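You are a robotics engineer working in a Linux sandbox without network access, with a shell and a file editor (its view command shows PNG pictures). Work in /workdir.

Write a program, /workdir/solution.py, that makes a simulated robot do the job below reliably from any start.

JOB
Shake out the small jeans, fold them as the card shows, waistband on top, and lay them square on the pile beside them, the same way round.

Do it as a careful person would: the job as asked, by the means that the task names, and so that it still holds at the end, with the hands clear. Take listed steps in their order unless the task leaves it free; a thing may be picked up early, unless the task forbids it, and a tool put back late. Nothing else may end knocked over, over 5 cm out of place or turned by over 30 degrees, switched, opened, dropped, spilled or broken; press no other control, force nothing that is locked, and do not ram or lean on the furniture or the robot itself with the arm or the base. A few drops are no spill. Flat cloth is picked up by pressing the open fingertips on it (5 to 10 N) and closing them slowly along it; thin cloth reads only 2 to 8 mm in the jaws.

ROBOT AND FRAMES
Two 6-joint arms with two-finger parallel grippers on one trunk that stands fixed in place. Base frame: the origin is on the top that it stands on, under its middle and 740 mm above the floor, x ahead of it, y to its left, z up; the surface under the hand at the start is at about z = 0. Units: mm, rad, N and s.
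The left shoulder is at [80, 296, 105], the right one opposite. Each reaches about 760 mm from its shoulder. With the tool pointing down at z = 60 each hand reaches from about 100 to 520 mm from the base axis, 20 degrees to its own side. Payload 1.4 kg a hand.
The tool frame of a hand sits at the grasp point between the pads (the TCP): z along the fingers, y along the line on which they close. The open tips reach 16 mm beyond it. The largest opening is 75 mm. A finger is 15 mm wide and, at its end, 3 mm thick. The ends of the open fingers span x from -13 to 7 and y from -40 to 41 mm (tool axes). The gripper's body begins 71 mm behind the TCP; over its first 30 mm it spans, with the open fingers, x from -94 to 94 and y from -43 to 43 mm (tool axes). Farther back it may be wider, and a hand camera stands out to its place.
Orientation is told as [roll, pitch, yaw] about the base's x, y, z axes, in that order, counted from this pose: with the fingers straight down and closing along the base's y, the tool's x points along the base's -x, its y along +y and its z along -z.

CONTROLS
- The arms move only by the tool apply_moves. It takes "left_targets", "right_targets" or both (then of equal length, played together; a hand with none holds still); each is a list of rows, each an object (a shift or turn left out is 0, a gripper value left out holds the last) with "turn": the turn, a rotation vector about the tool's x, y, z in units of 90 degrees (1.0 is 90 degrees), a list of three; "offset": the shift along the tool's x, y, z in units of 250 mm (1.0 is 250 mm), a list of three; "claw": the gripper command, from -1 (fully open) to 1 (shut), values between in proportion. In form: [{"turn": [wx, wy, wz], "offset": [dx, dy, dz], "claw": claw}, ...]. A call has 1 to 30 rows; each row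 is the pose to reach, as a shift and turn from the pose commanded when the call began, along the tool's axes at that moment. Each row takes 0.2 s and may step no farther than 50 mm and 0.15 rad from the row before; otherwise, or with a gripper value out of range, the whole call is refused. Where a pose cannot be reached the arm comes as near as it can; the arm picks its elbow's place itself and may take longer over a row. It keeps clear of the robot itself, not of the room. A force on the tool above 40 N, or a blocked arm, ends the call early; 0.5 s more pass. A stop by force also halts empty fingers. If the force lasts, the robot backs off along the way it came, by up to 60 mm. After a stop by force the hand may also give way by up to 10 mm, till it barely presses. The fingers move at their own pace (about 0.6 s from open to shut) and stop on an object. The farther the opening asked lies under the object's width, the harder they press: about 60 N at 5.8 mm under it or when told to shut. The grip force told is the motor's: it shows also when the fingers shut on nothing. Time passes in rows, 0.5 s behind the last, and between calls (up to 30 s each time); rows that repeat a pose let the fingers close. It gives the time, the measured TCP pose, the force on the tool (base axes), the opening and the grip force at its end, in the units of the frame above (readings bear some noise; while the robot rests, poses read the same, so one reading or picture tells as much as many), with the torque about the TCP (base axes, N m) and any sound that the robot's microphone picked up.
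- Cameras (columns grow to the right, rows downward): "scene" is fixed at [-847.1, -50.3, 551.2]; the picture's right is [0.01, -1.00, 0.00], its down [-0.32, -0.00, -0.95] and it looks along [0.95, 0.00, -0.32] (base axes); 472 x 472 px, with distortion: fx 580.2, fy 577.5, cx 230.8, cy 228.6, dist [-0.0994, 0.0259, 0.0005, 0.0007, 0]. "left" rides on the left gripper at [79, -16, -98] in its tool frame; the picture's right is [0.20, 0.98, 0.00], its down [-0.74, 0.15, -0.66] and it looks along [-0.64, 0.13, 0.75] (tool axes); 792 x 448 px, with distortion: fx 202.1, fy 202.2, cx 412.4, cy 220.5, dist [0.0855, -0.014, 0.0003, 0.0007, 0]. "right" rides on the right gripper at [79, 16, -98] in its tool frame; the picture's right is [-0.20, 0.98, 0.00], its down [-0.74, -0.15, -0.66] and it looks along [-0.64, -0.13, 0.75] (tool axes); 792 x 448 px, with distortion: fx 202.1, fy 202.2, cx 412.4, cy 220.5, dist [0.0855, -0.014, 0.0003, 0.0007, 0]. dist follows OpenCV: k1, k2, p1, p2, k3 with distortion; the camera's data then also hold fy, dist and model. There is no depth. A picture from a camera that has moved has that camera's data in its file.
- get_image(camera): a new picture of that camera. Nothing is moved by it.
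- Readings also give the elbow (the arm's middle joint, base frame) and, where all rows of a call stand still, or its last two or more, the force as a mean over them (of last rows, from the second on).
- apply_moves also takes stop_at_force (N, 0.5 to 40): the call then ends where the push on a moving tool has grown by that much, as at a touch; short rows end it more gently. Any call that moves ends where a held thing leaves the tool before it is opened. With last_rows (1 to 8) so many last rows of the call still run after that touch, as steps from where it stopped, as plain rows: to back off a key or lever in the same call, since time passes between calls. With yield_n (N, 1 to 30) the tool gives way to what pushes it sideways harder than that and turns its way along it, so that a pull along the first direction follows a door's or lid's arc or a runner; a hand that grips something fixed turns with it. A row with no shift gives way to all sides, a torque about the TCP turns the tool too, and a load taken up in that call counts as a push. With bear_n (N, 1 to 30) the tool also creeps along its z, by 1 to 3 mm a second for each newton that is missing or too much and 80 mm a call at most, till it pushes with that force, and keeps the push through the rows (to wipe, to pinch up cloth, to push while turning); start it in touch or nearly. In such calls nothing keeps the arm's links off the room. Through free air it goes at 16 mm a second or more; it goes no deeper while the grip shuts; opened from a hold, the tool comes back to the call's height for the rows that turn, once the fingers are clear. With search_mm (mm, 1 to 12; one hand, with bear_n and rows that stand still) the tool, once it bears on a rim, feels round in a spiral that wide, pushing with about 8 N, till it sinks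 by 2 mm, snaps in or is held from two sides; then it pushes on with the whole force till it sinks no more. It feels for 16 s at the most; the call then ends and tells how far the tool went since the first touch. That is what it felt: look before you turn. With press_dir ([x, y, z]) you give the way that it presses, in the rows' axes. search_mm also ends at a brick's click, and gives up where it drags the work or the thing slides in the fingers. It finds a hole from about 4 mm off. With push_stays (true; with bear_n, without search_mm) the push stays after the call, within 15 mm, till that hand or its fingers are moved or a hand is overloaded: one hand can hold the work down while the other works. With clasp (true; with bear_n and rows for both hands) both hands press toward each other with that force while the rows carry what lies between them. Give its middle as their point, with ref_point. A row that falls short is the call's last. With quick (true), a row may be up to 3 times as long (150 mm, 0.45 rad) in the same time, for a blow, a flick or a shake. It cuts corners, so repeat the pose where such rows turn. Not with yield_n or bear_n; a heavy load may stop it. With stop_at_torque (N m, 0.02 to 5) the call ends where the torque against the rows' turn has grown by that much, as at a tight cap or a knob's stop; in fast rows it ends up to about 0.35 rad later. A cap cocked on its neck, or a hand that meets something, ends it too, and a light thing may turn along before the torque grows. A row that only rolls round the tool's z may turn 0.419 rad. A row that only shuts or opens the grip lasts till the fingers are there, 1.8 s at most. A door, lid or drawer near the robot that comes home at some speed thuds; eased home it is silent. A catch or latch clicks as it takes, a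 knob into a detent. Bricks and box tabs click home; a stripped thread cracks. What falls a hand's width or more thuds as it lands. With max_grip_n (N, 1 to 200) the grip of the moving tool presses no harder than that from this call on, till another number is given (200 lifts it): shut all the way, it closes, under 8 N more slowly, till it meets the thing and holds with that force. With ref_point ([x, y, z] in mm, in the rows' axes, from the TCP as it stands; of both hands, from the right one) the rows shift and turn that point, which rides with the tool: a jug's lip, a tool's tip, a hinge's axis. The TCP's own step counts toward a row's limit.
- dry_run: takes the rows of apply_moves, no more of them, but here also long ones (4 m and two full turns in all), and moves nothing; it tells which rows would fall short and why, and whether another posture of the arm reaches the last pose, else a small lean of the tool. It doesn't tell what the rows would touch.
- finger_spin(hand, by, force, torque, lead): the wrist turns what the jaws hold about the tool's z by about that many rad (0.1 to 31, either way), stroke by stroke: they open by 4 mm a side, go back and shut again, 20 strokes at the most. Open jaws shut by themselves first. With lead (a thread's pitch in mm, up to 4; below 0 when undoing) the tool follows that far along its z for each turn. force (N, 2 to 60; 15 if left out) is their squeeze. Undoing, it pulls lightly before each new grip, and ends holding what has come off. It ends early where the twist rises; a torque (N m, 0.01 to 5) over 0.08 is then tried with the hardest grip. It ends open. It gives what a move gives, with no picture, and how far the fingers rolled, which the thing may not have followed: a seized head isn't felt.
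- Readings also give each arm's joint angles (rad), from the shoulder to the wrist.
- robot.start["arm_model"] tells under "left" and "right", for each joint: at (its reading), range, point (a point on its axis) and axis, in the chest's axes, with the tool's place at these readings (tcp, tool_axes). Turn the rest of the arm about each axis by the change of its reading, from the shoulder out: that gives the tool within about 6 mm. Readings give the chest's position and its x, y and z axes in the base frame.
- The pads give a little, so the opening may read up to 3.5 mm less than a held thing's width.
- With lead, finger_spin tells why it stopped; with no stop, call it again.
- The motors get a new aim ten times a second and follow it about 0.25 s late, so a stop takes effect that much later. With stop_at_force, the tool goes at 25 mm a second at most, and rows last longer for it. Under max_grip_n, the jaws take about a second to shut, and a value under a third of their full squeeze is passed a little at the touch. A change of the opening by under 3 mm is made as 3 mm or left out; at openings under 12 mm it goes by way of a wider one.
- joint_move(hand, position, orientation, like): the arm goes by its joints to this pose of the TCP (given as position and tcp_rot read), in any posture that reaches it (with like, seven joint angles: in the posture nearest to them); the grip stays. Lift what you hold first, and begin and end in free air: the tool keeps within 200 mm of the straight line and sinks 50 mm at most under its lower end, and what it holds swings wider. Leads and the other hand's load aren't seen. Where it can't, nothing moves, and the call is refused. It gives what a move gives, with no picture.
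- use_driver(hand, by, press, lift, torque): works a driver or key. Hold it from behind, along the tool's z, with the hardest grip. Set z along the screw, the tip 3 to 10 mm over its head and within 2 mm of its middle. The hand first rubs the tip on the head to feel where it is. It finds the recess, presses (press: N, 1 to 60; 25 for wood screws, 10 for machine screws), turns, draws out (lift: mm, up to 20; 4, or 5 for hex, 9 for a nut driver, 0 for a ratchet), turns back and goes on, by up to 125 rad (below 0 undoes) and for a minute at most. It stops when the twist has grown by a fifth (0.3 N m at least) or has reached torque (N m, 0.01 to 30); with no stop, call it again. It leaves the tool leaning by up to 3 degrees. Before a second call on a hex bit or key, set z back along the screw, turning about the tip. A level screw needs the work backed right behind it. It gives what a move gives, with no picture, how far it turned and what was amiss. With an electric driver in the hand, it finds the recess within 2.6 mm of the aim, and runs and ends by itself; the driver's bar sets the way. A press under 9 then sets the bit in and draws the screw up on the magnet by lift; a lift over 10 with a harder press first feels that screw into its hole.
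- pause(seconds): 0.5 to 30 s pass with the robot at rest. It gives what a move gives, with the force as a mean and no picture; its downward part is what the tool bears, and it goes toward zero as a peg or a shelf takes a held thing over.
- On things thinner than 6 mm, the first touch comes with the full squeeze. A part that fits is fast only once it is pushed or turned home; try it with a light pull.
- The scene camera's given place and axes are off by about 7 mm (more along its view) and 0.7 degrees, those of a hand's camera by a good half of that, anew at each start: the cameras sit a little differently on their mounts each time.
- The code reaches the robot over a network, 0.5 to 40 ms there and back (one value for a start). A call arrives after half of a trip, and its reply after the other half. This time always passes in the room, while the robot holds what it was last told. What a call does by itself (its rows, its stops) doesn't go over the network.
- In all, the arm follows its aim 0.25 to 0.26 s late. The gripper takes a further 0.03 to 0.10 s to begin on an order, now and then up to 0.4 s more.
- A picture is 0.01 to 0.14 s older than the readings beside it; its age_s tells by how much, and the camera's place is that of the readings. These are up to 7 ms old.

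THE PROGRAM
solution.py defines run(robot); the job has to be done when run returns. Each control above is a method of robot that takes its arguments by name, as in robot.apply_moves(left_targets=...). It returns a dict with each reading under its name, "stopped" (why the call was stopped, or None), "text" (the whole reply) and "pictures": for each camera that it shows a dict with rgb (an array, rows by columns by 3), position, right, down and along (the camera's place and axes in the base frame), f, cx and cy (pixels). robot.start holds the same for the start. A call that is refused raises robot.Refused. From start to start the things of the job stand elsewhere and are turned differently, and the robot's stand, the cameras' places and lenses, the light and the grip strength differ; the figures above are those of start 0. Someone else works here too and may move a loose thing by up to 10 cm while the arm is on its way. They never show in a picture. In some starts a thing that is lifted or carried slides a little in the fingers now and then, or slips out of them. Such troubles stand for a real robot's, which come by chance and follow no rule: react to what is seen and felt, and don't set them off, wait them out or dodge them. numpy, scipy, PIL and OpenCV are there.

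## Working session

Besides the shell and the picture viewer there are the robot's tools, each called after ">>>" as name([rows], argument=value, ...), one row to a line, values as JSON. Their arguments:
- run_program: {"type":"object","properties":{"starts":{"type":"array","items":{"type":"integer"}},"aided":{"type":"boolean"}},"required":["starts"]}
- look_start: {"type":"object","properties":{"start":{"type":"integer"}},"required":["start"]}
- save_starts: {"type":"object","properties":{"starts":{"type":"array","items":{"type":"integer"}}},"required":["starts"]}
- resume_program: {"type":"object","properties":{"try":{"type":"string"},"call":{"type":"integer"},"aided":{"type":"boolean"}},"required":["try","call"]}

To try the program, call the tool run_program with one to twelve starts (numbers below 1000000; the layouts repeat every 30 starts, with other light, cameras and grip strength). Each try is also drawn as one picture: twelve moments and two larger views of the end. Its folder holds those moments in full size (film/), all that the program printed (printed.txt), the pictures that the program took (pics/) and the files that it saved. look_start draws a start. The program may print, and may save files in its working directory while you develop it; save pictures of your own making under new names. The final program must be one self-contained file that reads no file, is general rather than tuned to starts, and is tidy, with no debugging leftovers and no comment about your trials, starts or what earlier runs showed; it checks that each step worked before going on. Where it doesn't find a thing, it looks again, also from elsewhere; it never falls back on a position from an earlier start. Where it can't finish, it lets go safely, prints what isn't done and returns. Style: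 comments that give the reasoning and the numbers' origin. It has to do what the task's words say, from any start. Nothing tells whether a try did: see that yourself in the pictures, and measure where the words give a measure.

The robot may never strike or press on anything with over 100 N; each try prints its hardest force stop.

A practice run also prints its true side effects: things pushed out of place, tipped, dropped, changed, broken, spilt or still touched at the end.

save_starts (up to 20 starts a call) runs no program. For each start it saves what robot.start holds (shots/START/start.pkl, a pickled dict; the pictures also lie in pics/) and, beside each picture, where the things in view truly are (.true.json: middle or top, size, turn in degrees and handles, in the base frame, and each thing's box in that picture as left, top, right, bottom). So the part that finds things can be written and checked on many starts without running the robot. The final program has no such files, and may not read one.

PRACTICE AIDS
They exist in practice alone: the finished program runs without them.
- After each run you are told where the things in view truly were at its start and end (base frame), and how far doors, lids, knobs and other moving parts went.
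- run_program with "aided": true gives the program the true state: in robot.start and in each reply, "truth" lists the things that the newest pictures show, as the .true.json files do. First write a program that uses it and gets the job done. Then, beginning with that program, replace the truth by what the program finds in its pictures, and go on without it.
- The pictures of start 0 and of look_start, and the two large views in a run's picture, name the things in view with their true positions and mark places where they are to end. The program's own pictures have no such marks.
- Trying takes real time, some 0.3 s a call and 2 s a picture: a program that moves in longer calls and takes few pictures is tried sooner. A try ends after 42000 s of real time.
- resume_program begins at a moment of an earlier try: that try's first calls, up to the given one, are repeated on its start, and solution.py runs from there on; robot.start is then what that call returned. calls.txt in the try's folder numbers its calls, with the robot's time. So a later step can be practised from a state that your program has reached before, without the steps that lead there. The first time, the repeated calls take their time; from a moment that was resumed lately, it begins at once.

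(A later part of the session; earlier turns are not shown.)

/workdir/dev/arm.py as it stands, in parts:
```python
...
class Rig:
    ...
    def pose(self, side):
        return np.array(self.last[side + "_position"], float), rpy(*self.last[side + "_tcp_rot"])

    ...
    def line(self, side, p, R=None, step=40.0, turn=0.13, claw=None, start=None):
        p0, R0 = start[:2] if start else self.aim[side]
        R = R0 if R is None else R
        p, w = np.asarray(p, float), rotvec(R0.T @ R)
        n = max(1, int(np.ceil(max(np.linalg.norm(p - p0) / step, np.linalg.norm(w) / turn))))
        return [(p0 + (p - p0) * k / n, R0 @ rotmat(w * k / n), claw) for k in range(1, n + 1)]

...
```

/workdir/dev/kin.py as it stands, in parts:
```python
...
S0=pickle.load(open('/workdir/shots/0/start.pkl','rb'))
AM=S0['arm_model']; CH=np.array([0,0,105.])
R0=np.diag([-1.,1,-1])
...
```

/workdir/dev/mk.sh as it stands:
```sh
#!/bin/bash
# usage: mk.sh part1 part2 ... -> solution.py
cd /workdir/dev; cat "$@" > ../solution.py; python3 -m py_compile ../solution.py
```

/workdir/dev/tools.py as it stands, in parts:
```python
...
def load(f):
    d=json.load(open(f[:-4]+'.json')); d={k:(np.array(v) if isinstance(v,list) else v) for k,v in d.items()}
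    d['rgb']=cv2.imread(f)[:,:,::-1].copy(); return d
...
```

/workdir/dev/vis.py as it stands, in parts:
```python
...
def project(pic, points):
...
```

View /workdir/tmp/a.png

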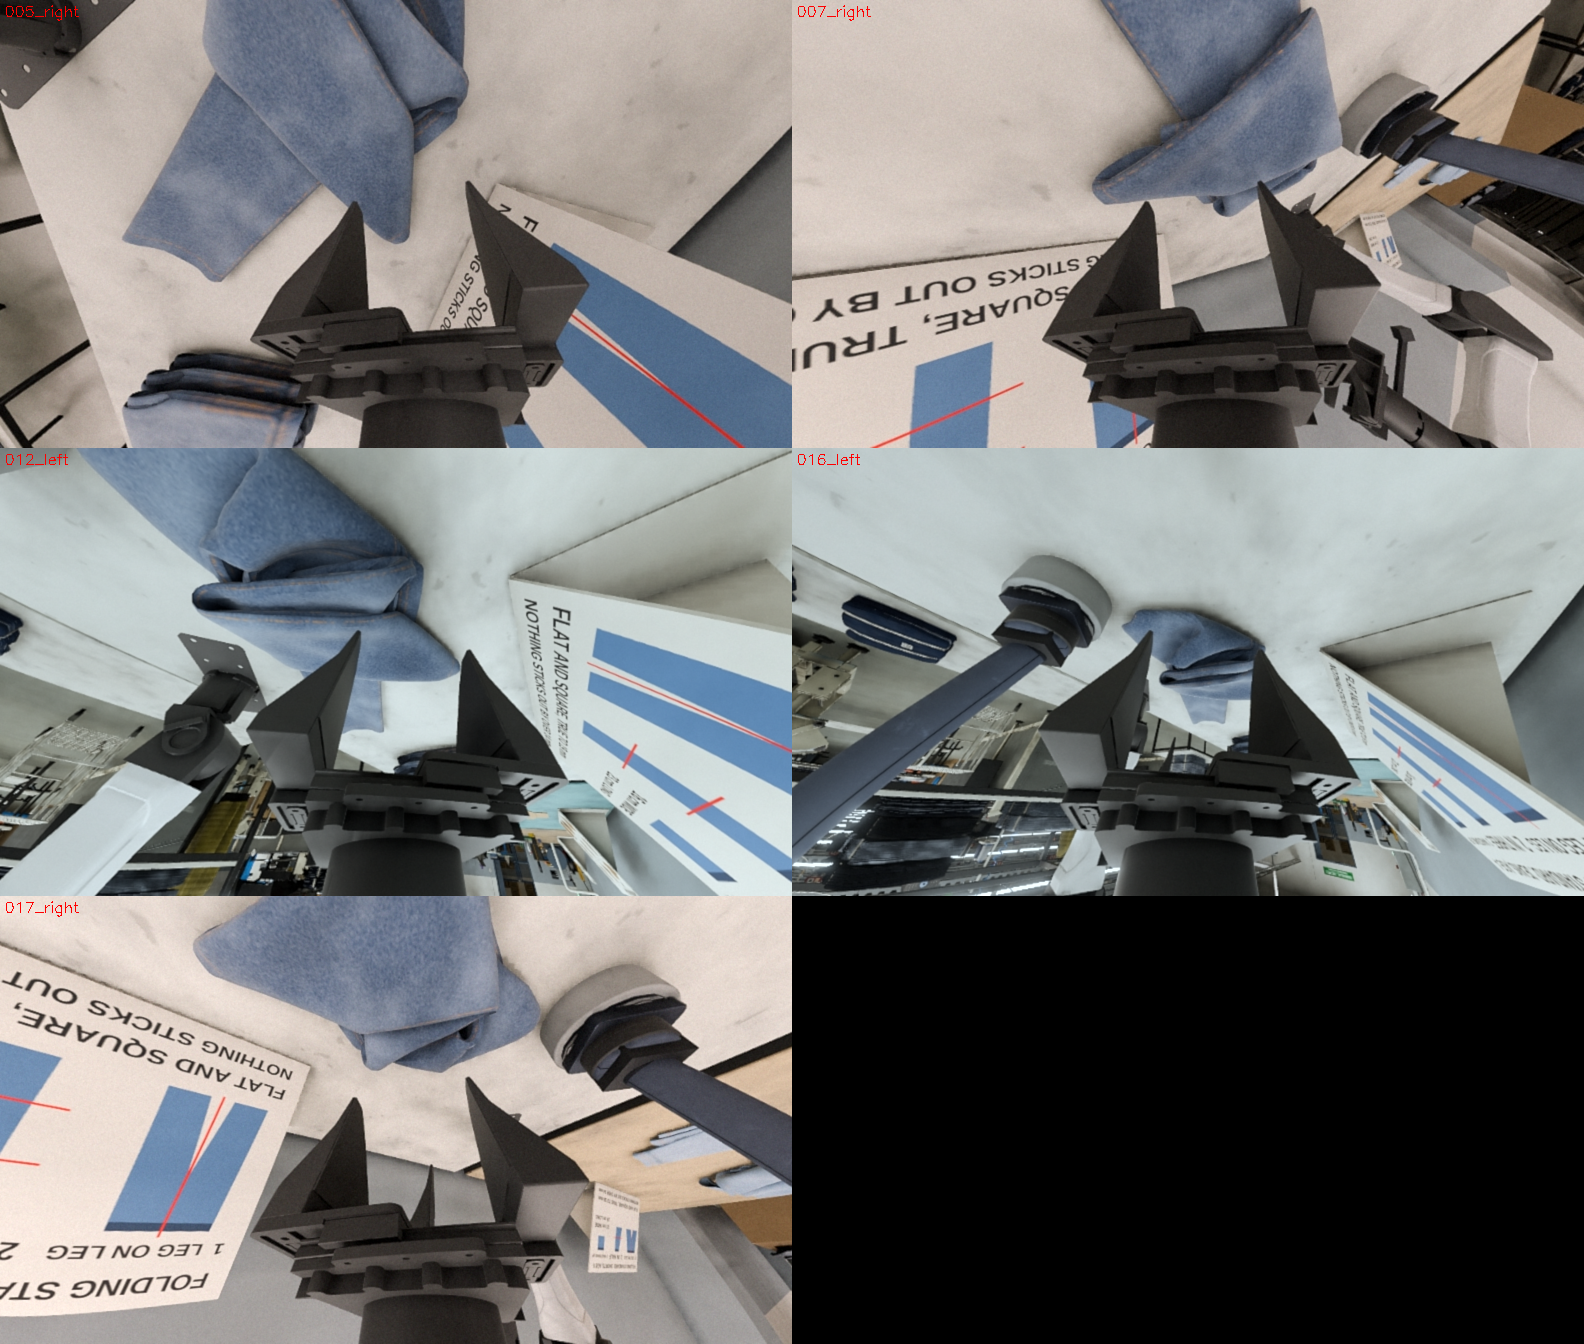

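```bash
cd /workdir; cat > dev/base.py <<'EOF'
import numpy as np
import cv2
from scipy import ndimage
from scipy.optimize import least_squares, minimize
from scipy.spatial.transform import Rotation

# ------------------------------------------------------------------ the arms
# Lengths are read off robot.start["arm_model"] (mm). Joint angles are counted
# here from the posture "upper arm upright, tool straight down", with the same
# signs for both arms: turn, shoulder, elbow, wrist pitch, wrist side, roll.
SIDES = ("left", "right")
OTHER = {"left": "right", "right": "left"}
BASE = {"left": np.array([60.0, 300.0, 0.0]), "right": np.array([60.0, -300.0, 0.0])}
SHOULDER_OUT, SHOULDER_UP, UPPER_ARM, WRIST_DROP = 20.0, 105.0, 264.0, 74.0
FOREARM = np.array([245.0, 0.0, 60.0])
WRIST_TO_TCP = np.array([44.0, 0.0, 166.3])
Q_LOW = np.array([-2.58, -1.535, -1.535, -3.106, -1.535, -2.059])
Q_HIGH = np.array([2.58, 2.059, 1.483, -0.035, 1.535, 2.059])
TOOL_DOWN = np.diag([-1.0, 1.0, -1.0])
UP = np.array([0.0, 0.0, 1.0])
TIP = 16.0          # the fingertips lie this far beyond the TCP
FULL_OPEN = 75.0


def turn_about(axis, angle):
    """Rotation matrices about a base axis (0, 1, 2) for an array of angles."""
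    angle = np.asarray(angle, float)
    i, j = (axis + 1) % 3, (axis + 2) % 3
    R = np.zeros(angle.shape + (3, 3))
    R[..., axis, axis] = 1.0
    R[..., i, i] = R[..., j, j] = np.cos(angle)
    R[..., j, i] = np.sin(angle)
    R[..., i, j] = -R[..., j, i]
    return R


def rpy(roll, pitch, yaw):
    return turn_about(2, yaw) @ turn_about(1, pitch) @ turn_about(0, roll) @ TOOL_DOWN


def rotvec(R):
    return Rotation.from_matrix(R).as_rotvec()


def rotmat(v):
    return Rotation.from_rotvec(v).as_matrix()


def unit(v):
    v = np.asarray(v, float)
    return v / (np.linalg.norm(v, axis=-1, keepdims=True) + 1e-12)


def heading(angle):
    return np.array([np.cos(angle), np.sin(angle)])


def bearing(v):
    return float(np.arctan2(v[1], v[0]))


def left_of(v):
    return np.array([-v[1], v[0]])


def wrap(angle):
    return (angle + np.pi) % (2 * np.pi) - np.pi


def at_height(xy, z):
    return np.array([xy[0], xy[1], z], float)


def joints_of(side, read):
    s = 1.0 if side == "right" else -1.0
    return np.array([s * read[0], read[1], read[3] - np.pi / 2, read[4] - np.pi / 2,
                     s * (read[5] - np.pi / 2), s * read[6]])


def chain(side, q):
    """Shoulder, elbow, knuckle and wrist points, the wrist link's axes, and the tool's pose."""
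    q = np.asarray(q, float)
    Ra = turn_about(2, q[..., 0])
    shoulder = BASE[side] + Ra @ np.array([SHOULDER_OUT, 0, SHOULDER_UP])
    elbow = shoulder + Ra @ turn_about(1, q[..., 1]) @ (UPPER_ARM * UP)
    knuckle = elbow + Ra @ turn_about(1, q[..., 1] + q[..., 2]) @ FOREARM
    Rw = Ra @ turn_about(1, q[..., 1] + q[..., 2] + q[..., 3])
    wrist = knuckle - Rw @ (WRIST_DROP * UP)
    R = Rw @ turn_about(0, -q[..., 4]) @ turn_about(2, -q[..., 5]) @ TOOL_DOWN
    return shoulder, elbow, knuckle, wrist, Rw, wrist + R @ WRIST_TO_TCP, R


def fk(side, q):
    return chain(side, q)[5:]


def ik(side, p, R):
    """Joint angles for tool poses, and their least distance from a limit (rad; below 0: out of reach)."""
    w = np.asarray(p, float) - R @ WRIST_TO_TCP - BASE[side]
    a = np.arctan2(w[..., 1], w[..., 0])
    M = turn_about(2, -a) @ R @ TOOL_DOWN
    side_turn = np.arcsin(np.clip(M[..., 1, 2], -1, 1))
    pitch = np.arctan2(M[..., 0, 2], M[..., 2, 2])
    pitch = np.where(pitch > 2.0, pitch - 2 * np.pi, pitch)
    roll = -np.arctan2(M[..., 1, 0], M[..., 1, 1])
    out = np.hypot(w[..., 0], w[..., 1])
    r = out + WRIST_DROP * np.sin(pitch) - SHOULDER_OUT
    z = w[..., 2] + WRIST_DROP * np.cos(pitch) - SHOULDER_UP
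    fore, d = np.linalg.norm(FOREARM), np.hypot(r, z)
    q1 = np.arctan2(r, z) - np.arccos(np.clip((UPPER_ARM ** 2 + d ** 2 - fore ** 2) / (2 * UPPER_ARM * d), -1, 1))
    q2 = (np.pi / 2 + np.arctan2(FOREARM[2], FOREARM[0])
          - np.arccos(np.clip((UPPER_ARM ** 2 + fore ** 2 - d ** 2) / (2 * UPPER_ARM * fore), -1, 1)))
    q = np.stack([a, q1, q2, pitch - q1 - q2, side_turn, roll], -1)
    room = np.minimum(q - Q_LOW, Q_HIGH - q)
    room[..., 4] -= 0.15            # with the wrist turned fully aside, pitch and roll fall into one line
    # The arm is nearly singular when stretched, or with the wrist over its own base.
    return q, np.minimum(room.min(-1), np.minimum((UPPER_ARM + fore - d) / 100.0, (out - 90.0) / 200.0))


def camera_pose(side, p, R):
    """Place and axes (rows: right, down, along) of a hand's camera, from the mounts' nominal figures."""
    s = 1.0 if side == "right" else -1.0
    axes = np.array([[-0.202 * s, 0.979, 0.0], [-0.738, -0.152 * s, -0.657], [-0.644, -0.133 * s, 0.754]])
    return p + R @ np.array([79.0, 16.0 * s, -98.0]), axes @ np.swapaxes(R, -1, -2)


def arm_balls(side, q, opening=FULL_OPEN):
    """The arm as balls (centres, radii): 0-3 fingers, 4-12 the rest of the hand, then wrist and links."""
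    shoulder, elbow, knuckle, wrist, Rw, p, R = chain(side, q)
    h, s = opening / 2, 1.0 if side == "right" else -1.0
    hand = np.array([[-3, h + 2, 10, 6], [-3, -h - 2, 10, 6], [-10, h + 7, -25, 15], [-10, -h - 7, -25, 15],
                     [-18, h + 11, -62, 20], [-18, -h - 11, -62, 20], [-68, h + 11, -66, 17], [-68, -h - 11, -66, 17],
                     [-44, 30, -88, 34], [-44, -30, -88, 34], [-44, 0, -130, 33],
                     [79, 16 * s, -98, 20], [30, 10 * s, -115, 12]], float)
    balls = [p[..., None, :] + hand[:, :3] @ np.swapaxes(R, -1, -2)]
    links = [wrist, wrist + Rw @ np.array([52.0, 0, 0]), knuckle]
    links += [knuckle + (elbow - knuckle) * k for k in (0.25, 0.5, 0.75, 1.0)]
    links += [elbow + (shoulder - elbow) * k for k in (0.25, 0.5, 0.75, 1.0)]
    links.append(BASE[side] + 40 * UP + 0 * shoulder)
    radii = np.r_[hand[:, 3], 36, 36, 42, 32, 32, 42, 48, 42, 34, 34, 46, 42]
    return np.concatenate(balls + [np.stack(links, -2)], -2), radii
EOF
python3 - <<'EOF'
exec(open('dev/tools.py').read())
ims=[]
for st in (5,15,23):
    s=pickle.load(open(f'shots/{st}/start.pkl','rb')); pic=s['pictures']['scene']; K=1.4
    im=cv2.resize(pic['rgb'][:,:,::-1],None,fx=K,fy=K,interpolation=cv2.INTER_CUBIC)
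    for side in SIDES:
        B,r=arm_balls(side,joints_of(side,s[side+'_joint angles']))
        for b,rr in zip(B,r):
            u=project(pic,b)*K; d=(b-pic['position'])@pic['along']; cv2.circle(im,tuple(u.astype(int)),int(rr*pic['f']*K/d),(0,255,0),1)
    T=[t for t in json.load(open(f'shots/{st}/pics/000_scene.true.json'))['things'] if 'card' in t['name']][0]
    a=heading(np.radians(T['yaw'])); n=left_of(a); c=np.array(T['centre'][:2])
    P=[at_height(c+sa*210*a+sn*n,z) for sa in(-1,1) for sn,z in((-96,0),(0,265),(96,0))]
    for i,j in((0,1),(1,2),(3,4),(4,5),(0,3),(1,4)): cv2.line(im,tuple((project(pic,P[i])*K).astype(int)),tuple((project(pic,P[j])*K).astype(int)),(0,0,255),1)
    for t in np.arange(0,800,60): 
        b=np.array([-0.42*max(t-60,0),0,t]); u=project(pic,b)*K; d=(b-pic['position'])@pic['along']; cv2.circle(im,tuple(u.astype(int)),int((50 if t<70 else 25)*pic['f']*K/d),(255,0,255),1)
    ims.append(im)
cv2.imwrite('tmp/a.png',np.hstack(ims))
for k in range(3):
    q=np.random.uniform(Q_LOW,Q_HIGH)*.6; print(q,ik('left',*fk('left',q)))
EOF
```

```text
[ 0.62  1.08 -0.39 -1.49  0.8   1.16] (array([ 0.62,  1.08, -0.39, -1.49,  0.8 ,  1.16]), np.float64(0.5647322361761167))
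[-0.63  0.39  0.59 -1.02 -0.65 -0.43] (array([-0.63,  0.39,  0.59, -1.02, -0.65, -0.43]), np.float64(0.7376746819569417))
[-1.21 -0.28  0.69 -1.44  0.21 -0.36] (array([-1.21, -0.28,  0.69, -1.44,  0.21, -0.36]), np.float64(0.7964556198964963))
```

View /workdir/tmp/a.png

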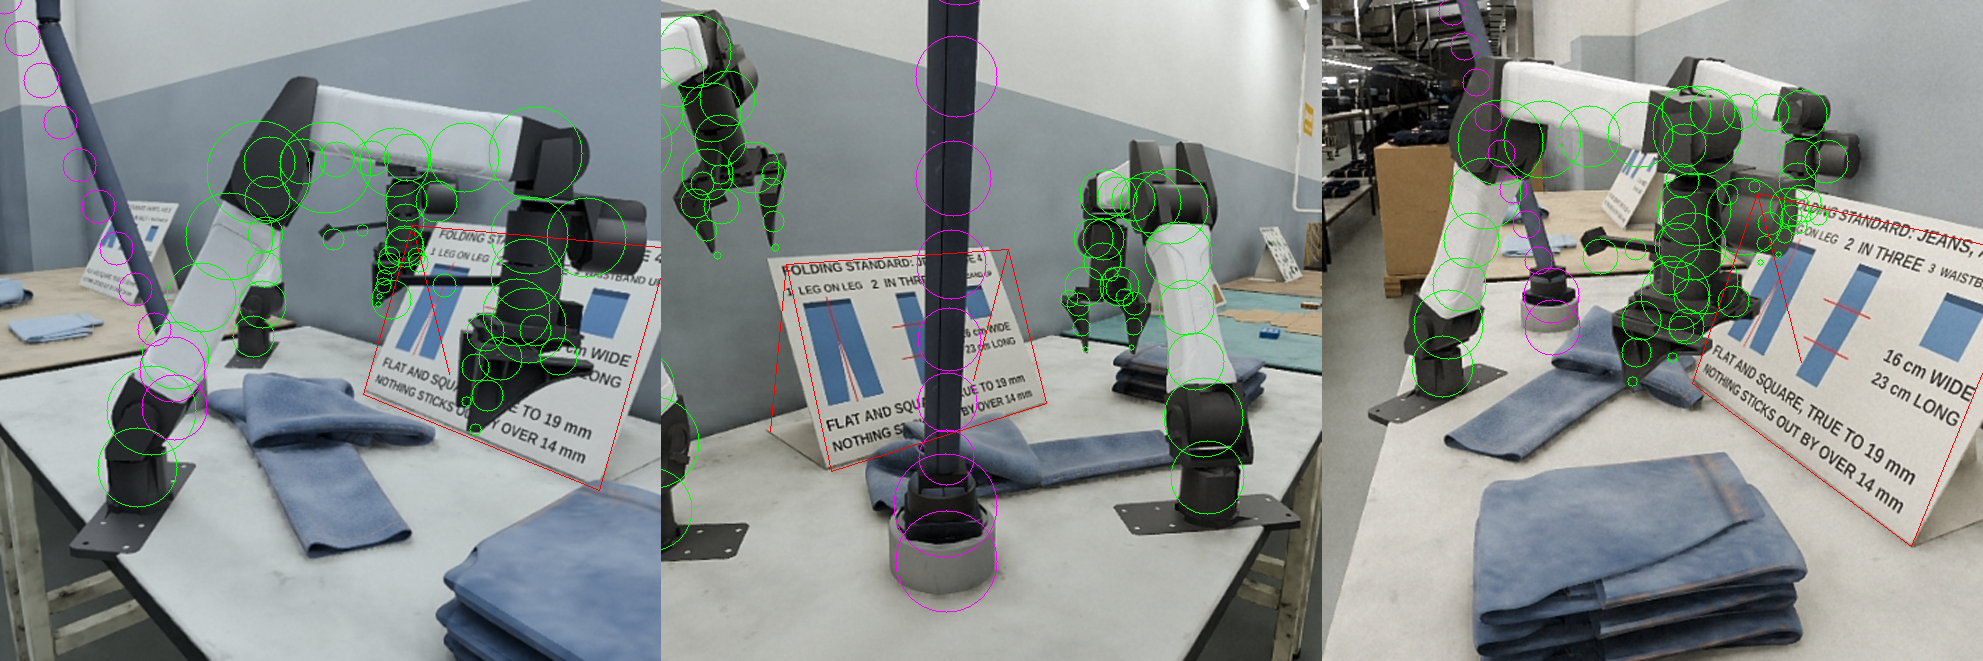

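```bash
cd /workdir; python3 - <<'EOF'
s=open('dev/base.py').read()
s=s.replace("[79, 16 * s, -98, 20], [30, 10 * s, -115, 12]]","[88, 16 * s, -104, 22], [30, 10 * s, -115, 14]]")
s=s.replace("""    links += [knuckle + (elbow - knuckle) * k for k in (0.25, 0.5, 0.75, 1.0)]
    links += [elbow + (shoulder - elbow) * k for k in (0.25, 0.5, 0.75, 1.0)]
""","""    q = np.asarray(q, float)
    heel = elbow + turn_about(2, q[..., 0]) @ turn_about(1, q[..., 1] + q[..., 2]) @ (FOREARM * UP)
    links += [knuckle + (heel - knuckle) * k for k in (0.25, 0.5, 0.75, 1.0)]
    links += [elbow + (shoulder - elbow) * k for k in (0.0, 0.25, 0.5, 0.75, 1.0)]
""").replace("36, 36, 42, 32, 32, 42, 48, 42, 34, 34, 46, 42]","36, 40, 42, 32, 32, 34, 42, 48, 38, 33, 33, 44, 40]")
open('dev/base.py','w').write(s)
EOF
cat > dev/plan.py <<'EOF'


# ------------------------------------------------------------------ keeping clear
MAST_FOOT = 52.0                                # radius of the foot of the robot's mast, at the origin
MAST_AXIS = unit([-0.36, 0.0, 1.0])             # the mast leans back
CARD_HALF, CARD_DEPTH, CARD_TOP, CARD_LEAN = 210.0, 193.0, 265.0, np.radians(22.5)


class Room:
    """What the arms must keep off: table, mast, card (with the wall behind it) and pile."""

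    def __init__(self):
        self.card = None        # middle of the card's front foot, and the direction along it
        self.pile = None        # middle, direction towards the waistbands, half length, half width, top

    def card_gap(self, p):
        foot, along = self.card
        a, n, z = (p[..., :2] - foot) @ along, (p[..., :2] - foot) @ left_of(along), p[..., 2]
        c, s = np.cos(CARD_LEAN), np.sin(CARD_LEAN)
        face = np.maximum(np.maximum(z * s - n * c, z * s + (n - CARD_DEPTH - 30) * c), z - CARD_TOP)
        return np.hypot(np.maximum(face, 0), np.maximum(abs(a) - CARD_HALF, 0))

    def pile_gap(self, p):
        middle, along, length, width, top = self.pile
        d = p[..., :2] - middle
        out = np.stack([abs(d @ along) - length, abs(d @ left_of(along)) - width, p[..., 2] - top], -1)
        return np.linalg.norm(np.maximum(out, 0), axis=-1)

    def clearance(self, side, q, opening=FULL_OPEN, other=None, floor=0.0, touching=True):
        """Least gap (mm) round the arm. With touching, the fingers may meet the table and the pile."""
        balls, radii = arm_balls(side, q, opening)
        free = slice(4 if touching else 0, 16)
        gaps = [(balls[..., free, 2] - radii[free] - floor).min(-1)]
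        if self.card is not None:
            gaps.append((self.card_gap(balls) - radii).min(-1) - 8.0)   # its place is known less well
        if self.pile is not None:
            gaps.append((self.pile_gap(balls[..., free, :]) - radii[free]).min(-1))
        up = np.maximum(balls @ MAST_AXIS - 40.0, 0)
        girth = np.where(balls[..., 2] < 90 + radii, MAST_FOOT, 28.0)
        gaps.append((np.linalg.norm(balls - up[..., None] * MAST_AXIS - 40 * UP, axis=-1) - girth - radii).min(-1))
        own = np.linalg.norm(balls[..., :13, None, :] - balls[..., None, 20:, :], axis=-1)
        gaps.append((own - radii[:13, None] - radii[20:]).min((-1, -2)))
        own = np.linalg.norm(balls[..., 11:12, :] - balls[..., 16:19, :], axis=-1)
        gaps.append((own - radii[11] - radii[16:19]).min(-1))
        if other is not None:
            far = np.linalg.norm(balls[..., :20, None, :] - other[0], axis=-1)
            gaps.append((far - radii[:20, None] - other[1]).min((-1, -2)) - 8.0)
        return np.min(gaps, 0)


ROLLS, PITCHES, SKEWS = (np.radians(np.arange(-a, a + 1, 10.0)) for a in (140, 80, 50))


def steer(room, side, tips, yaws, rolls, first=None, last=None, weights=(1.0, 2.0, 4.0), others=None, opening=12.0):
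    """Tool poses that take the fingertips along a path, and the cost of the best way found.

    The tool's turn at each point is a roll about its own x, which keeps a held
    edge level, and a pitch and a skew from the given yaw, which don't. The best
    sequence on a grid of these is found by dynamic programming and smoothed.
    first and last fix some of (roll, pitch, skew) at the path's ends.
    """
    tips, n = np.asarray(tips, float), len(tips)
    yaws, rolls = np.broadcast_to(yaws, n), np.broadcast_to(rolls, n)
    weights = np.broadcast_to(weights, (n, 3))
    axes = (ROLLS, PITCHES, SKEWS)
    grid = np.meshgrid(*axes, indexing="ij")
    turns = rpy(*grid)
    total, back = 0.0, []
    for i in range(n):
        R = turn_about(2, yaws[i]) @ turns
        q, margin = ik(side, tips[i] - TIP * R[..., 2], R)
        cost = (weights[i, 0] * (grid[0] - rolls[i]) ** 2 + weights[i, 1] * grid[1] ** 2 + weights[i, 2] * grid[2] ** 2
                + 60 * np.clip(0.14 - margin, 0, 1) ** 2 + 1000 * np.clip(0.03 - margin, 0, 1) + 100.0 * (margin < 0.02))
        near = margin > -0.05
        gap = room.clearance(side, q[near], opening, None if others is None else others[i])
        cost[near] += np.clip(25 - gap, 0, 25) ** 2 / 400 + 10 * np.clip(6 - gap, 0, 60) + 100.0 * (gap < 0)
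        cost[~near] += 700
        for fixed in ([first] if i == 0 else []) + ([last] if i == n - 1 else []):
            for k, value in enumerate(fixed or ()):
                if value is not None:
                    cost = cost + 1e5 * (abs(grid[k] - axes[k][np.argmin(abs(axes[k] - value))]) > 1e-6)
        steps = []
        for k in range(3 if i else 0):
            moves = np.stack([ndimage.shift(total, np.eye(3)[k] * d, order=0, cval=1e9) + 0.12 * d ** 4
                              for d in (-2, -1, 0, 1, 2)])
            steps.append(moves.argmin(0) - 2)
            total = moves.min(0)
        total = total + cost
        back.append(steps)
    cell = list(np.unravel_index(total.argmin(), total.shape))
    angles = []
    for steps in back[::-1]:
        angles.append([axes[k][cell[k]] for k in range(3)])
        for k in range(len(steps) - 1, -1, -1):
            cell[k] -= steps[k][tuple(cell)]
    angles = np.array(angles[::-1])
    if n > 2:
        angles[1:-1] = (angles[:-2] + 2 * angles[1:-1] + angles[2:]) / 4
    fade = np.clip(1 - np.arange(n) / min(4.0, max(n - 1.0, 1.0)), 0, 1)
    for fixed, end, share in ((first, 0, fade), (last, -1, fade[::-1])):
        for k, value in enumerate(fixed or ()):
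            if value is not None:
                angles[:, k] += (value - angles[end, k]) * share
    R = rpy(angles[:, 0], angles[:, 1], angles[:, 2] + yaws)
    return list(zip(tips - TIP * R[..., 2], R)), float(total.min())


def turn_parts(R, yaw):
    """(roll, pitch, skew) of a tool's turn, as steer counts them."""
    roll, pitch, own = Rotation.from_matrix(R @ TOOL_DOWN).as_euler("xyz")
    return roll, pitch, wrap(own - yaw)


def polyline(corners, step=35.0):
    """Points about a step apart along straight pieces."""
    corners = np.asarray(corners, float)
    points = [corners[:1]]
    for a, b in zip(corners, corners[1:]):
        n = max(1, int(round(np.linalg.norm((b - a)[:3]) / step)))
        points.append(a + (b - a) * np.arange(1, n + 1)[:, None] / n)
    return np.concatenate(points)


def free_way(room, side, start, goal, other, floor):
    """Joint angles of via points that join two postures in free air, or None."""
    def least(a, b):
        k = np.linspace(0, 1, 16)[:, None]
        q = a[..., None, :] * (1 - k) + b[..., None, :] * k
        gap = room.clearance(side, q, FULL_OPEN, other, floor, touching=False)
        return np.minimum(gap, 400 * (ik(side, *fk(side, q))[1] + 0.02)).min(-1)

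    need = min(14.0, least(start, start) - 3, least(goal, goal) - 3)
    if least(start, goal) > need:
        return [goal]
    rng = np.random.default_rng(0)
    for spread in (0.25, 0.45, 0.8):
        via = start + (goal - start) * rng.random((250, 1)) + rng.normal(0, spread, (250, 6))
        via = np.clip(via, Q_LOW + 0.05, Q_HIGH - 0.05)
        good = np.minimum(least(start, via), least(via, goal)) > need
        if good.any():
            length = abs(via - start).max(1) + abs(via - goal).max(1) + 0.2 * abs(via - (start + goal) / 2).sum(1)
            return [via[good][length[good].argmin()], goal]
    return None
EOF
cat > dev/arm.py <<'EOF'


# ------------------------------------------------------------------ moving
# The joints' stiffness in N mm per rad, to work out how far beyond the table
# an aim must lie for a given push.
STIFFNESS = np.array([80e3, 80e3, 80e3, 10e3, 10e3, 10e3])


class Trouble(Exception):
    """A step went wrong in a way that calls for a new look at the jeans."""


class Rig:
    """The two arms, commanded in the base frame."""

    def __init__(self, robot):
        self.robot, self.room = robot, Room()
        self.last = robot.start
        self.aim = {s: self.pose(s) for s in SIDES}
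        self.claw = {s: -1.0 for s in SIDES}

    def pose(self, side):
        return np.array(self.last[side + "_position"], float), rpy(*self.last[side + "_tcp_rot"])

    def tip(self, side):
        p, R = self.pose(side)
        return p + TIP * R[:, 2]

    def joints(self, side):
        return joints_of(side, self.last[side + "_joint angles"])

    def balls(self, side):
        return arm_balls(side, self.joints(side), self.width(side))

    def width(self, side):
        return float(self.last[side + "_gripper_width"])

    def force(self, side):
        return np.array(self.last[side + "_force"], float)

    def play(self, paths, quick=False, **options):
        """Run paths (side: list of (position, turn[, opening])) together; steps too long are split."""
        n = max(len(path) for path in paths.values())
        limit = np.array([49.0, 0.147]) * (3 if quick else 1)
        rows = {s: [(*self.aim[s], self.claw[s])] for s in paths}
        for i in range(n):
            goal = {s: path[min(i, len(path) - 1)] for s, path in paths.items()}
            start = {s: rows[s][-1] for s in paths}
            turn = {s: rotvec(start[s][1].T @ goal[s][1]) for s in paths}
            parts = max(1, *(int(np.ceil(max(np.linalg.norm(goal[s][0] - start[s][0]) / limit[0],
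                                             np.linalg.norm(turn[s]) / limit[1]))) for s in paths))
            for s in paths:
                claw = 1 - 2 * goal[s][2] / FULL_OPEN if len(goal[s]) > 2 else start[s][2]
                for k in np.arange(1, parts + 1) / parts:
                    rows[s].append((start[s][0] + (goal[s][0] - start[s][0]) * k,
                                    start[s][1] @ rotmat(turn[s] * k), float(np.clip(claw, -1, 1))))
        if quick:
            options["quick"] = True
        for i in range(1, len(rows[s]), 30):
            for s in paths:
                p0, R0 = self.aim[s]
                options[s + "_targets"] = [{"offset": (R0.T @ (p - p0) / 250.0).tolist(), "claw": claw,
                                            "turn": (rotvec(R0.T @ R) / (np.pi / 2)).tolist()}
                                           for p, R, claw in rows[s][i:i + 30]]
            self.last = self.robot.apply_moves(**options)
            note(self, "move")
            for s in paths:
                p, R, self.claw[s] = rows[s][i:i + 30][-1]
                self.aim[s] = self.pose(s) if self.last["stopped"] else (p, R)
            if self.last["stopped"]:
                raise Trouble(self.last["stopped"])

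    def way_to(self, side, goal, floor=85.0, opening=FULL_OPEN, other=None):
        """Poses of a free way to a posture, with the fingers over floor (the heap is 75 mm high)."""
        start = ik(side, *self.aim[side])[0]
        via = free_way(self.room, side, start, np.asarray(goal, float), other or self.balls(OTHER[side]), floor)
        if via is None:
            raise Trouble("no free way for the %s arm" % side)
        q = np.concatenate([a + (b - a) * np.linspace(0, 1, 120)[1:, None] for a, b in zip([start] + via, via)])
        p, R = fk(side, np.vstack([start, q]))
        size = np.maximum(np.linalg.norm(np.diff(p, axis=0), axis=1) / 46.0,
                          np.linalg.norm(rotvec(np.swapaxes(R[:-1], 1, 2) @ R[1:]), axis=1) / 0.138).cumsum()
        rows = int(np.ceil(size[-1])) or 1
        picks = np.minimum(np.searchsorted(size, size[-1] * np.arange(1, rows + 1) / rows), len(q) - 1) + 1
        return [(p[i], R[i], opening) for i in picks]

    def go(self, side, goal, **how):
        self.play({side: self.way_to(side, goal, **how)})

    def pressed(self, side, p, R, force):
        """The aim at which a tool that rests at this pose pushes with this force (base axes)."""
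        q = ik(side, p, R)[0]
        moved_p, moved_R = fk(side, q + 1e-4 * np.eye(6))
        jacobian = (moved_p + TIP * moved_R[..., 2] - p - TIP * R[:, 2]) / 1e-4
        return fk(side, q + jacobian @ force / STIFFNESS)

    def picture(self, camera):
        reply = self.robot.get_image(camera=camera)
        note(self, "picture", reply)
        return reply["pictures"][camera]
EOF
cat > dev/dbg.py <<'EOF'

import time, os, pickle
T0=time.time()
LOG=open('log.txt','w')
def log(*a):
    print(*a, file=LOG, flush=True)
CALLS=[0]
def note(rig, tag, reply=None):
    CALLS[0]+=1
    if reply is not None:
        rig.truth=reply.get('truth') or getattr(rig,'truth',None)
        cam=list(reply['pictures'])[0]
        t=[t for t in reply.get('truth') or [] if t['name']=='small jeans']
        log(CALLS[0],'pic',cam,*([{k:t[0][k] for k in ('top_z','own_corners','neck','lies_open')}] if t else []))
        return
    L = rig.last
    log(CALLS[0], tag, 't', L['t'], 'wall', round(time.time()-T0), *[f"| {s[0]} tip {np.round(rig.tip(s)).astype(int).tolist()} F {np.round(rig.force(s),1).tolist()} w {rig.width(s)}" for s in SIDES], L['stopped'] or '', *[l for l in L['text'].split('\n') if 'reach' in l or 'sound' in l or 'heard' in l])
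def variant():
    return int(os.getcwd().split('start')[-1].split('_')[0])//30
def true_room(rig):
    for t in rig.robot.start.get('truth') or []:
        if 'card' in t['name']:
            a=heading(np.radians(t['yaw'])); rig.room.card=(np.array(t['centre'][:2])-96.5*left_of(a),a)
        if 'folded' in t['name'] and t['centre'][2]>60:
            rig.room.pile=(np.array(t['centre'][:2]),heading(np.radians(t['yaw']+90)),123,98,77)
def jeans_truth(rig):
    return [t for t in (getattr(rig,'truth',None) or rig.robot.start['truth']) if t['name']=='small jeans'][0]
VIEW={'right':np.array([0.0, -0.547, 0.134, -0.095, -0.241, 1.99]),'left':np.array([-1.0,-0.3,-0.1,-0.095,0.241,-1.99])}
PARK={'right':np.array([-0.6, -0.547, 0.134, -0.095, 0, 0]),'left':np.array([-0.3, -0.547, 0.134, -0.095, 0, 0])}
def above(pose,h): return (pose[0]+[0,0,h],pose[1])
def best_path(rig, side, tips, yaw, rolls, first=(0,None,0), **kw):
    out=[steer(rig.room, side, tips, yaw+k*np.pi, np.asarray(rolls)*(1-2*k), first=first, **kw) for k in (0,1)]
    log('plan costs',[round(o[1],1) for o in out])
    return min(out,key=lambda o:o[1])[0]
def pinch(rig, poses, force=7.0, rows=6, opening=75., hover=90):
    for s,pose in poses.items():
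        rig.go(s, ik(s,*above(pose,hover))[0], opening=opening)
    paths={}
    for s,pose in poses.items():
        pr=rig.pressed(s,*pose,-force*UP)
        paths[s]=[above(pose,h) for h in np.linspace(hover,10,3)[1:]]+[pose,pr,pr]+[(*pr,w) for w in np.linspace(opening,0,rows+1)[1:]]+[pr]
    rig.play(paths)
    for s,pose in poses.items(): log('   dq',np.round(ik(s,*rig.aim[s])[0]-rig.joints(s),3), rig.last[s+'_wrist_torque'])
def shake(rig, sides, d, n=3):
    paths={}
    for s in sides:
        p,R=rig.aim[s]; paths[s]=[(p+np.array(d)*k,R) for k in [1,1,0,0]*n]+[(p,R)]*2
    rig.play(paths,quick=True)
def let_go(rig, sides, h=90):
    rig.play({s:[(*rig.aim[s],50)]*2+[above(rig.aim[s],k) for k in (h/3,2*h/3,h)] for s in sides})
def overview(rig):
    rig.go('right',VIEW['right']); rig.picture('right'); rig.picture('scene')
EOF
cat > dev/e4.py <<'EOF'

def run(robot):
    rig = Rig(robot); true_room(rig); V=variant()
    rig.go('left', PARK['left'])
    D=np.radians
    hemA=[228,-310,3]; tri=[262,-80,25]; tritip=[315,-100,12]; neck=[283,-28,6]
    RIGHT=[380,-370,30]; LEFT=[120,110,30]
    side='right'
    spec={0:(neck,D(0),[200,-20,640],RIGHT),1:(neck,D(90),[200,-20,640],RIGHT),2:(neck,D(45),[200,-20,640],RIGHT),
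          3:(hemA,D(12),[200,-30,640],RIGHT),4:(hemA,D(12),[300,-280,640],LEFT),5:(hemA,D(12),[200,-80,640],[330,-100,300],[260,-500,30]),
          6:(tri,D(0),[250,-90,300],RIGHT),7:(tri,D(0),[220,-60,640],RIGHT),8:(tritip,D(0),[260,-80,330],LEFT),
          9:(tritip,D(0),[220,-60,640],RIGHT),10:(tritip,D(0),[290,-120,200],[400,-330,30]),11:([130,10,15],D(0),[200,-30,640],RIGHT)}[V]
    g,yaw,top,*rest=spec
    up=polyline([g,np.array(g)+[0,0,70],top]); down=polyline([top]+rest)[1:]
    path=best_path(rig,side,np.vstack([up,down]),yaw,0.0,weights=(0.3,1,2))
    pinch(rig,{side:path[0]})
    rig.play({side:path[:len(up)]}); rig.picture('scene')
    if top[2]>600: shake(rig,[side],[0,0,-70]); rig.picture('scene')
    rig.play({side:path[len(up):]})
    let_go(rig,[side]); overview(rig)
EOF
dev/mk.sh base.py plan.py arm.py vis.py dbg.py e4.py
cat > dev/fake.py <<'EOF'
# kinematic stand-in for the robot: checks that the program runs, no cloth
import sys,os,pickle,json,runpy,time,numpy as np
st=int(sys.argv[1]); d=f'/workdir/tmp/fake_start{st}'; os.makedirs(d,exist_ok=True); os.chdir(d)
G=runpy.run_path('/workdir/solution.py')
class Fake:
    class Refused(Exception): pass
    def __init__(s):
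        s.start=pickle.load(open(f'/workdir/shots/{st%30}/start.pkl','rb')); T={}
        for c in('scene','left','right'):
            for t in json.load(open(f'/workdir/shots/{st%30}/pics/000_{c}.true.json'))['things']: T[t['name'],t['centre'][2]]=t
        s.start['truth']=list(T.values()); s.s=dict(s.start)
    def apply_moves(s,quick=False,**k):
        s.s=dict(s.s); txt=''
        for side in('left','right'):
            rows=k.get(side+'_targets')
            if not rows: continue
            p0=np.array(s.s[side+'_position']); R0=G['rpy'](*s.s[side+'_tcp_rot'])
            for i,r in enumerate(rows):
                p=p0+R0@np.array(r['offset'])*250; R=R0@G['rotmat'](np.array(r['turn'])*np.pi/2); q,m=G['ik'](side,p,R)
                if m<-0.02: txt+=f' reach {side} {i} {m:.2f}'
            g=1 if side=='right' else -1
            s.s[side+'_position']=p; s.s[side+'_tcp_rot']=G['Rotation'].from_matrix(R@G['TOOL_DOWN']).as_euler('xyz')
            s.s[side+'_joint angles']=[g*q[0],q[1],0,q[2]+np.pi/2,q[3]+np.pi/2,g*q[4]+np.pi/2,g*q[5]]; s.s[side+'_gripper_width']=max(8,round(37.5*(1-r['claw'])))
            n=len(rows)
        s.s['t']=round(s.s['t']+n*.2+.5,1); s.s['text']=txt; return s.s
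    def get_image(s,camera): return {'pictures':{camera:s.start['pictures'][camera]},'truth':s.start['truth']}
    def pause(s,seconds): return s.s
G['run'](Fake())
EOF
for v in 0 1 2 3 4 5 6 7 8 9 10 11; do n=$((17+30*v)); python3 dev/fake.py $n 2>&1 | tail -1; grep -h 'plan\|reach' tmp/fake_start$n/log.txt | cut -c1-20,120-; tail -3 tmp/fake_start$n/log.txt | head -1 | cut -c1-30; done
```

```text
plan costs [19.5, 34
10 move t 24.8 wall 1 | l tip 
plan costs [22.2, 98
11 move t 31.3 wall 1 | l tip 
plan costs [44.1, 32
10 move t 28.0 wall 1 | l tip 
plan costs [35.3, 56
10 move t 27.0 wall 1 | l tip 
plan costs [4916.1, 
4 move t 11.6 wall 1   reach right 22 -0.09 reach right 23 -0.21 reach right 24 -0.25 reach right 25 -0.18 reach right 26 -0.11
6 move t 14.9 wall 1   reach right 0 -0.11 reach right 1 -0.11 reach right 2 -0.11 reach right 3 -0.11 reach right 4 -0.11 reach right 5 -0.11 reach right 6 -0.11 reach right 7 -0.11 reach right 8 -0.11 reach right 9 -0.11 reach right 10 -0.11 reach right 11 -0.11 reach right 12 -0.11 reach right 13 -0.11
8 move t 21.4 wall 1reach right 0 -0.27 reach right 1 -0.58 reach right 2 -0.57 reach right 3 -0.50 reach right 4 -0.39 reach right 5 -0.24 reach right 6 -0.07
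11 move t 27.7 wall 1 | l tip 
plan costs [546.5, 9
4 move t 11.8 wall 1  reach right 13 -0.03 reach right 14 -0.04 reach right 15 -0.05 reach right 16 -0.08 reach right 17 -0.07
10 move t 26.4 wall 1 | l tip 
plan costs [2.8, 12.
8 move t 16.5 wall 0 | l tip [
plan costs [21.4, 39
10 move t 24.2 wall 1 | l tip 
plan costs [2.8, 947
8 move t 16.1 wall 1 | l tip [
plan costs [21.5, 98
10 move t 24.4 wall 1 | l tip 
plan costs [0.8, 949
8 move t 14.7 wall 0 | l tip [
plan costs [19.3, 34
10 move t 25.6 wall 1 | l tip 
```

```bash
cd /workdir; sed -i 's/4:(hemA,D(12),\[300,-280,640\],LEFT)/4:(hemA,D(12),[270,-160,600],[230,-60,300],LEFT)/; s/5:(hemA,D(12),\[200,-80,640\],\[330,-100,300\],\[260,-500,30\])/5:(hemA,D(12),[200,-30,640],[280,-150,400],[330,-330,200],[250,-520,30])/' dev/e4.py; dev/mk.sh base.py plan.py arm.py vis.py dbg.py e4.py; for v in 4 5; do n=$((17+30*v)); python3 dev/fake.py $n 2>&1 | tail -1; grep -h 'plan\|reach' tmp/fake_start$n/log.txt | cut -c1-30,120-; done
```

```text
plan costs [36.3, 7170.8]
plan costs [35.0, 5807.1]
```

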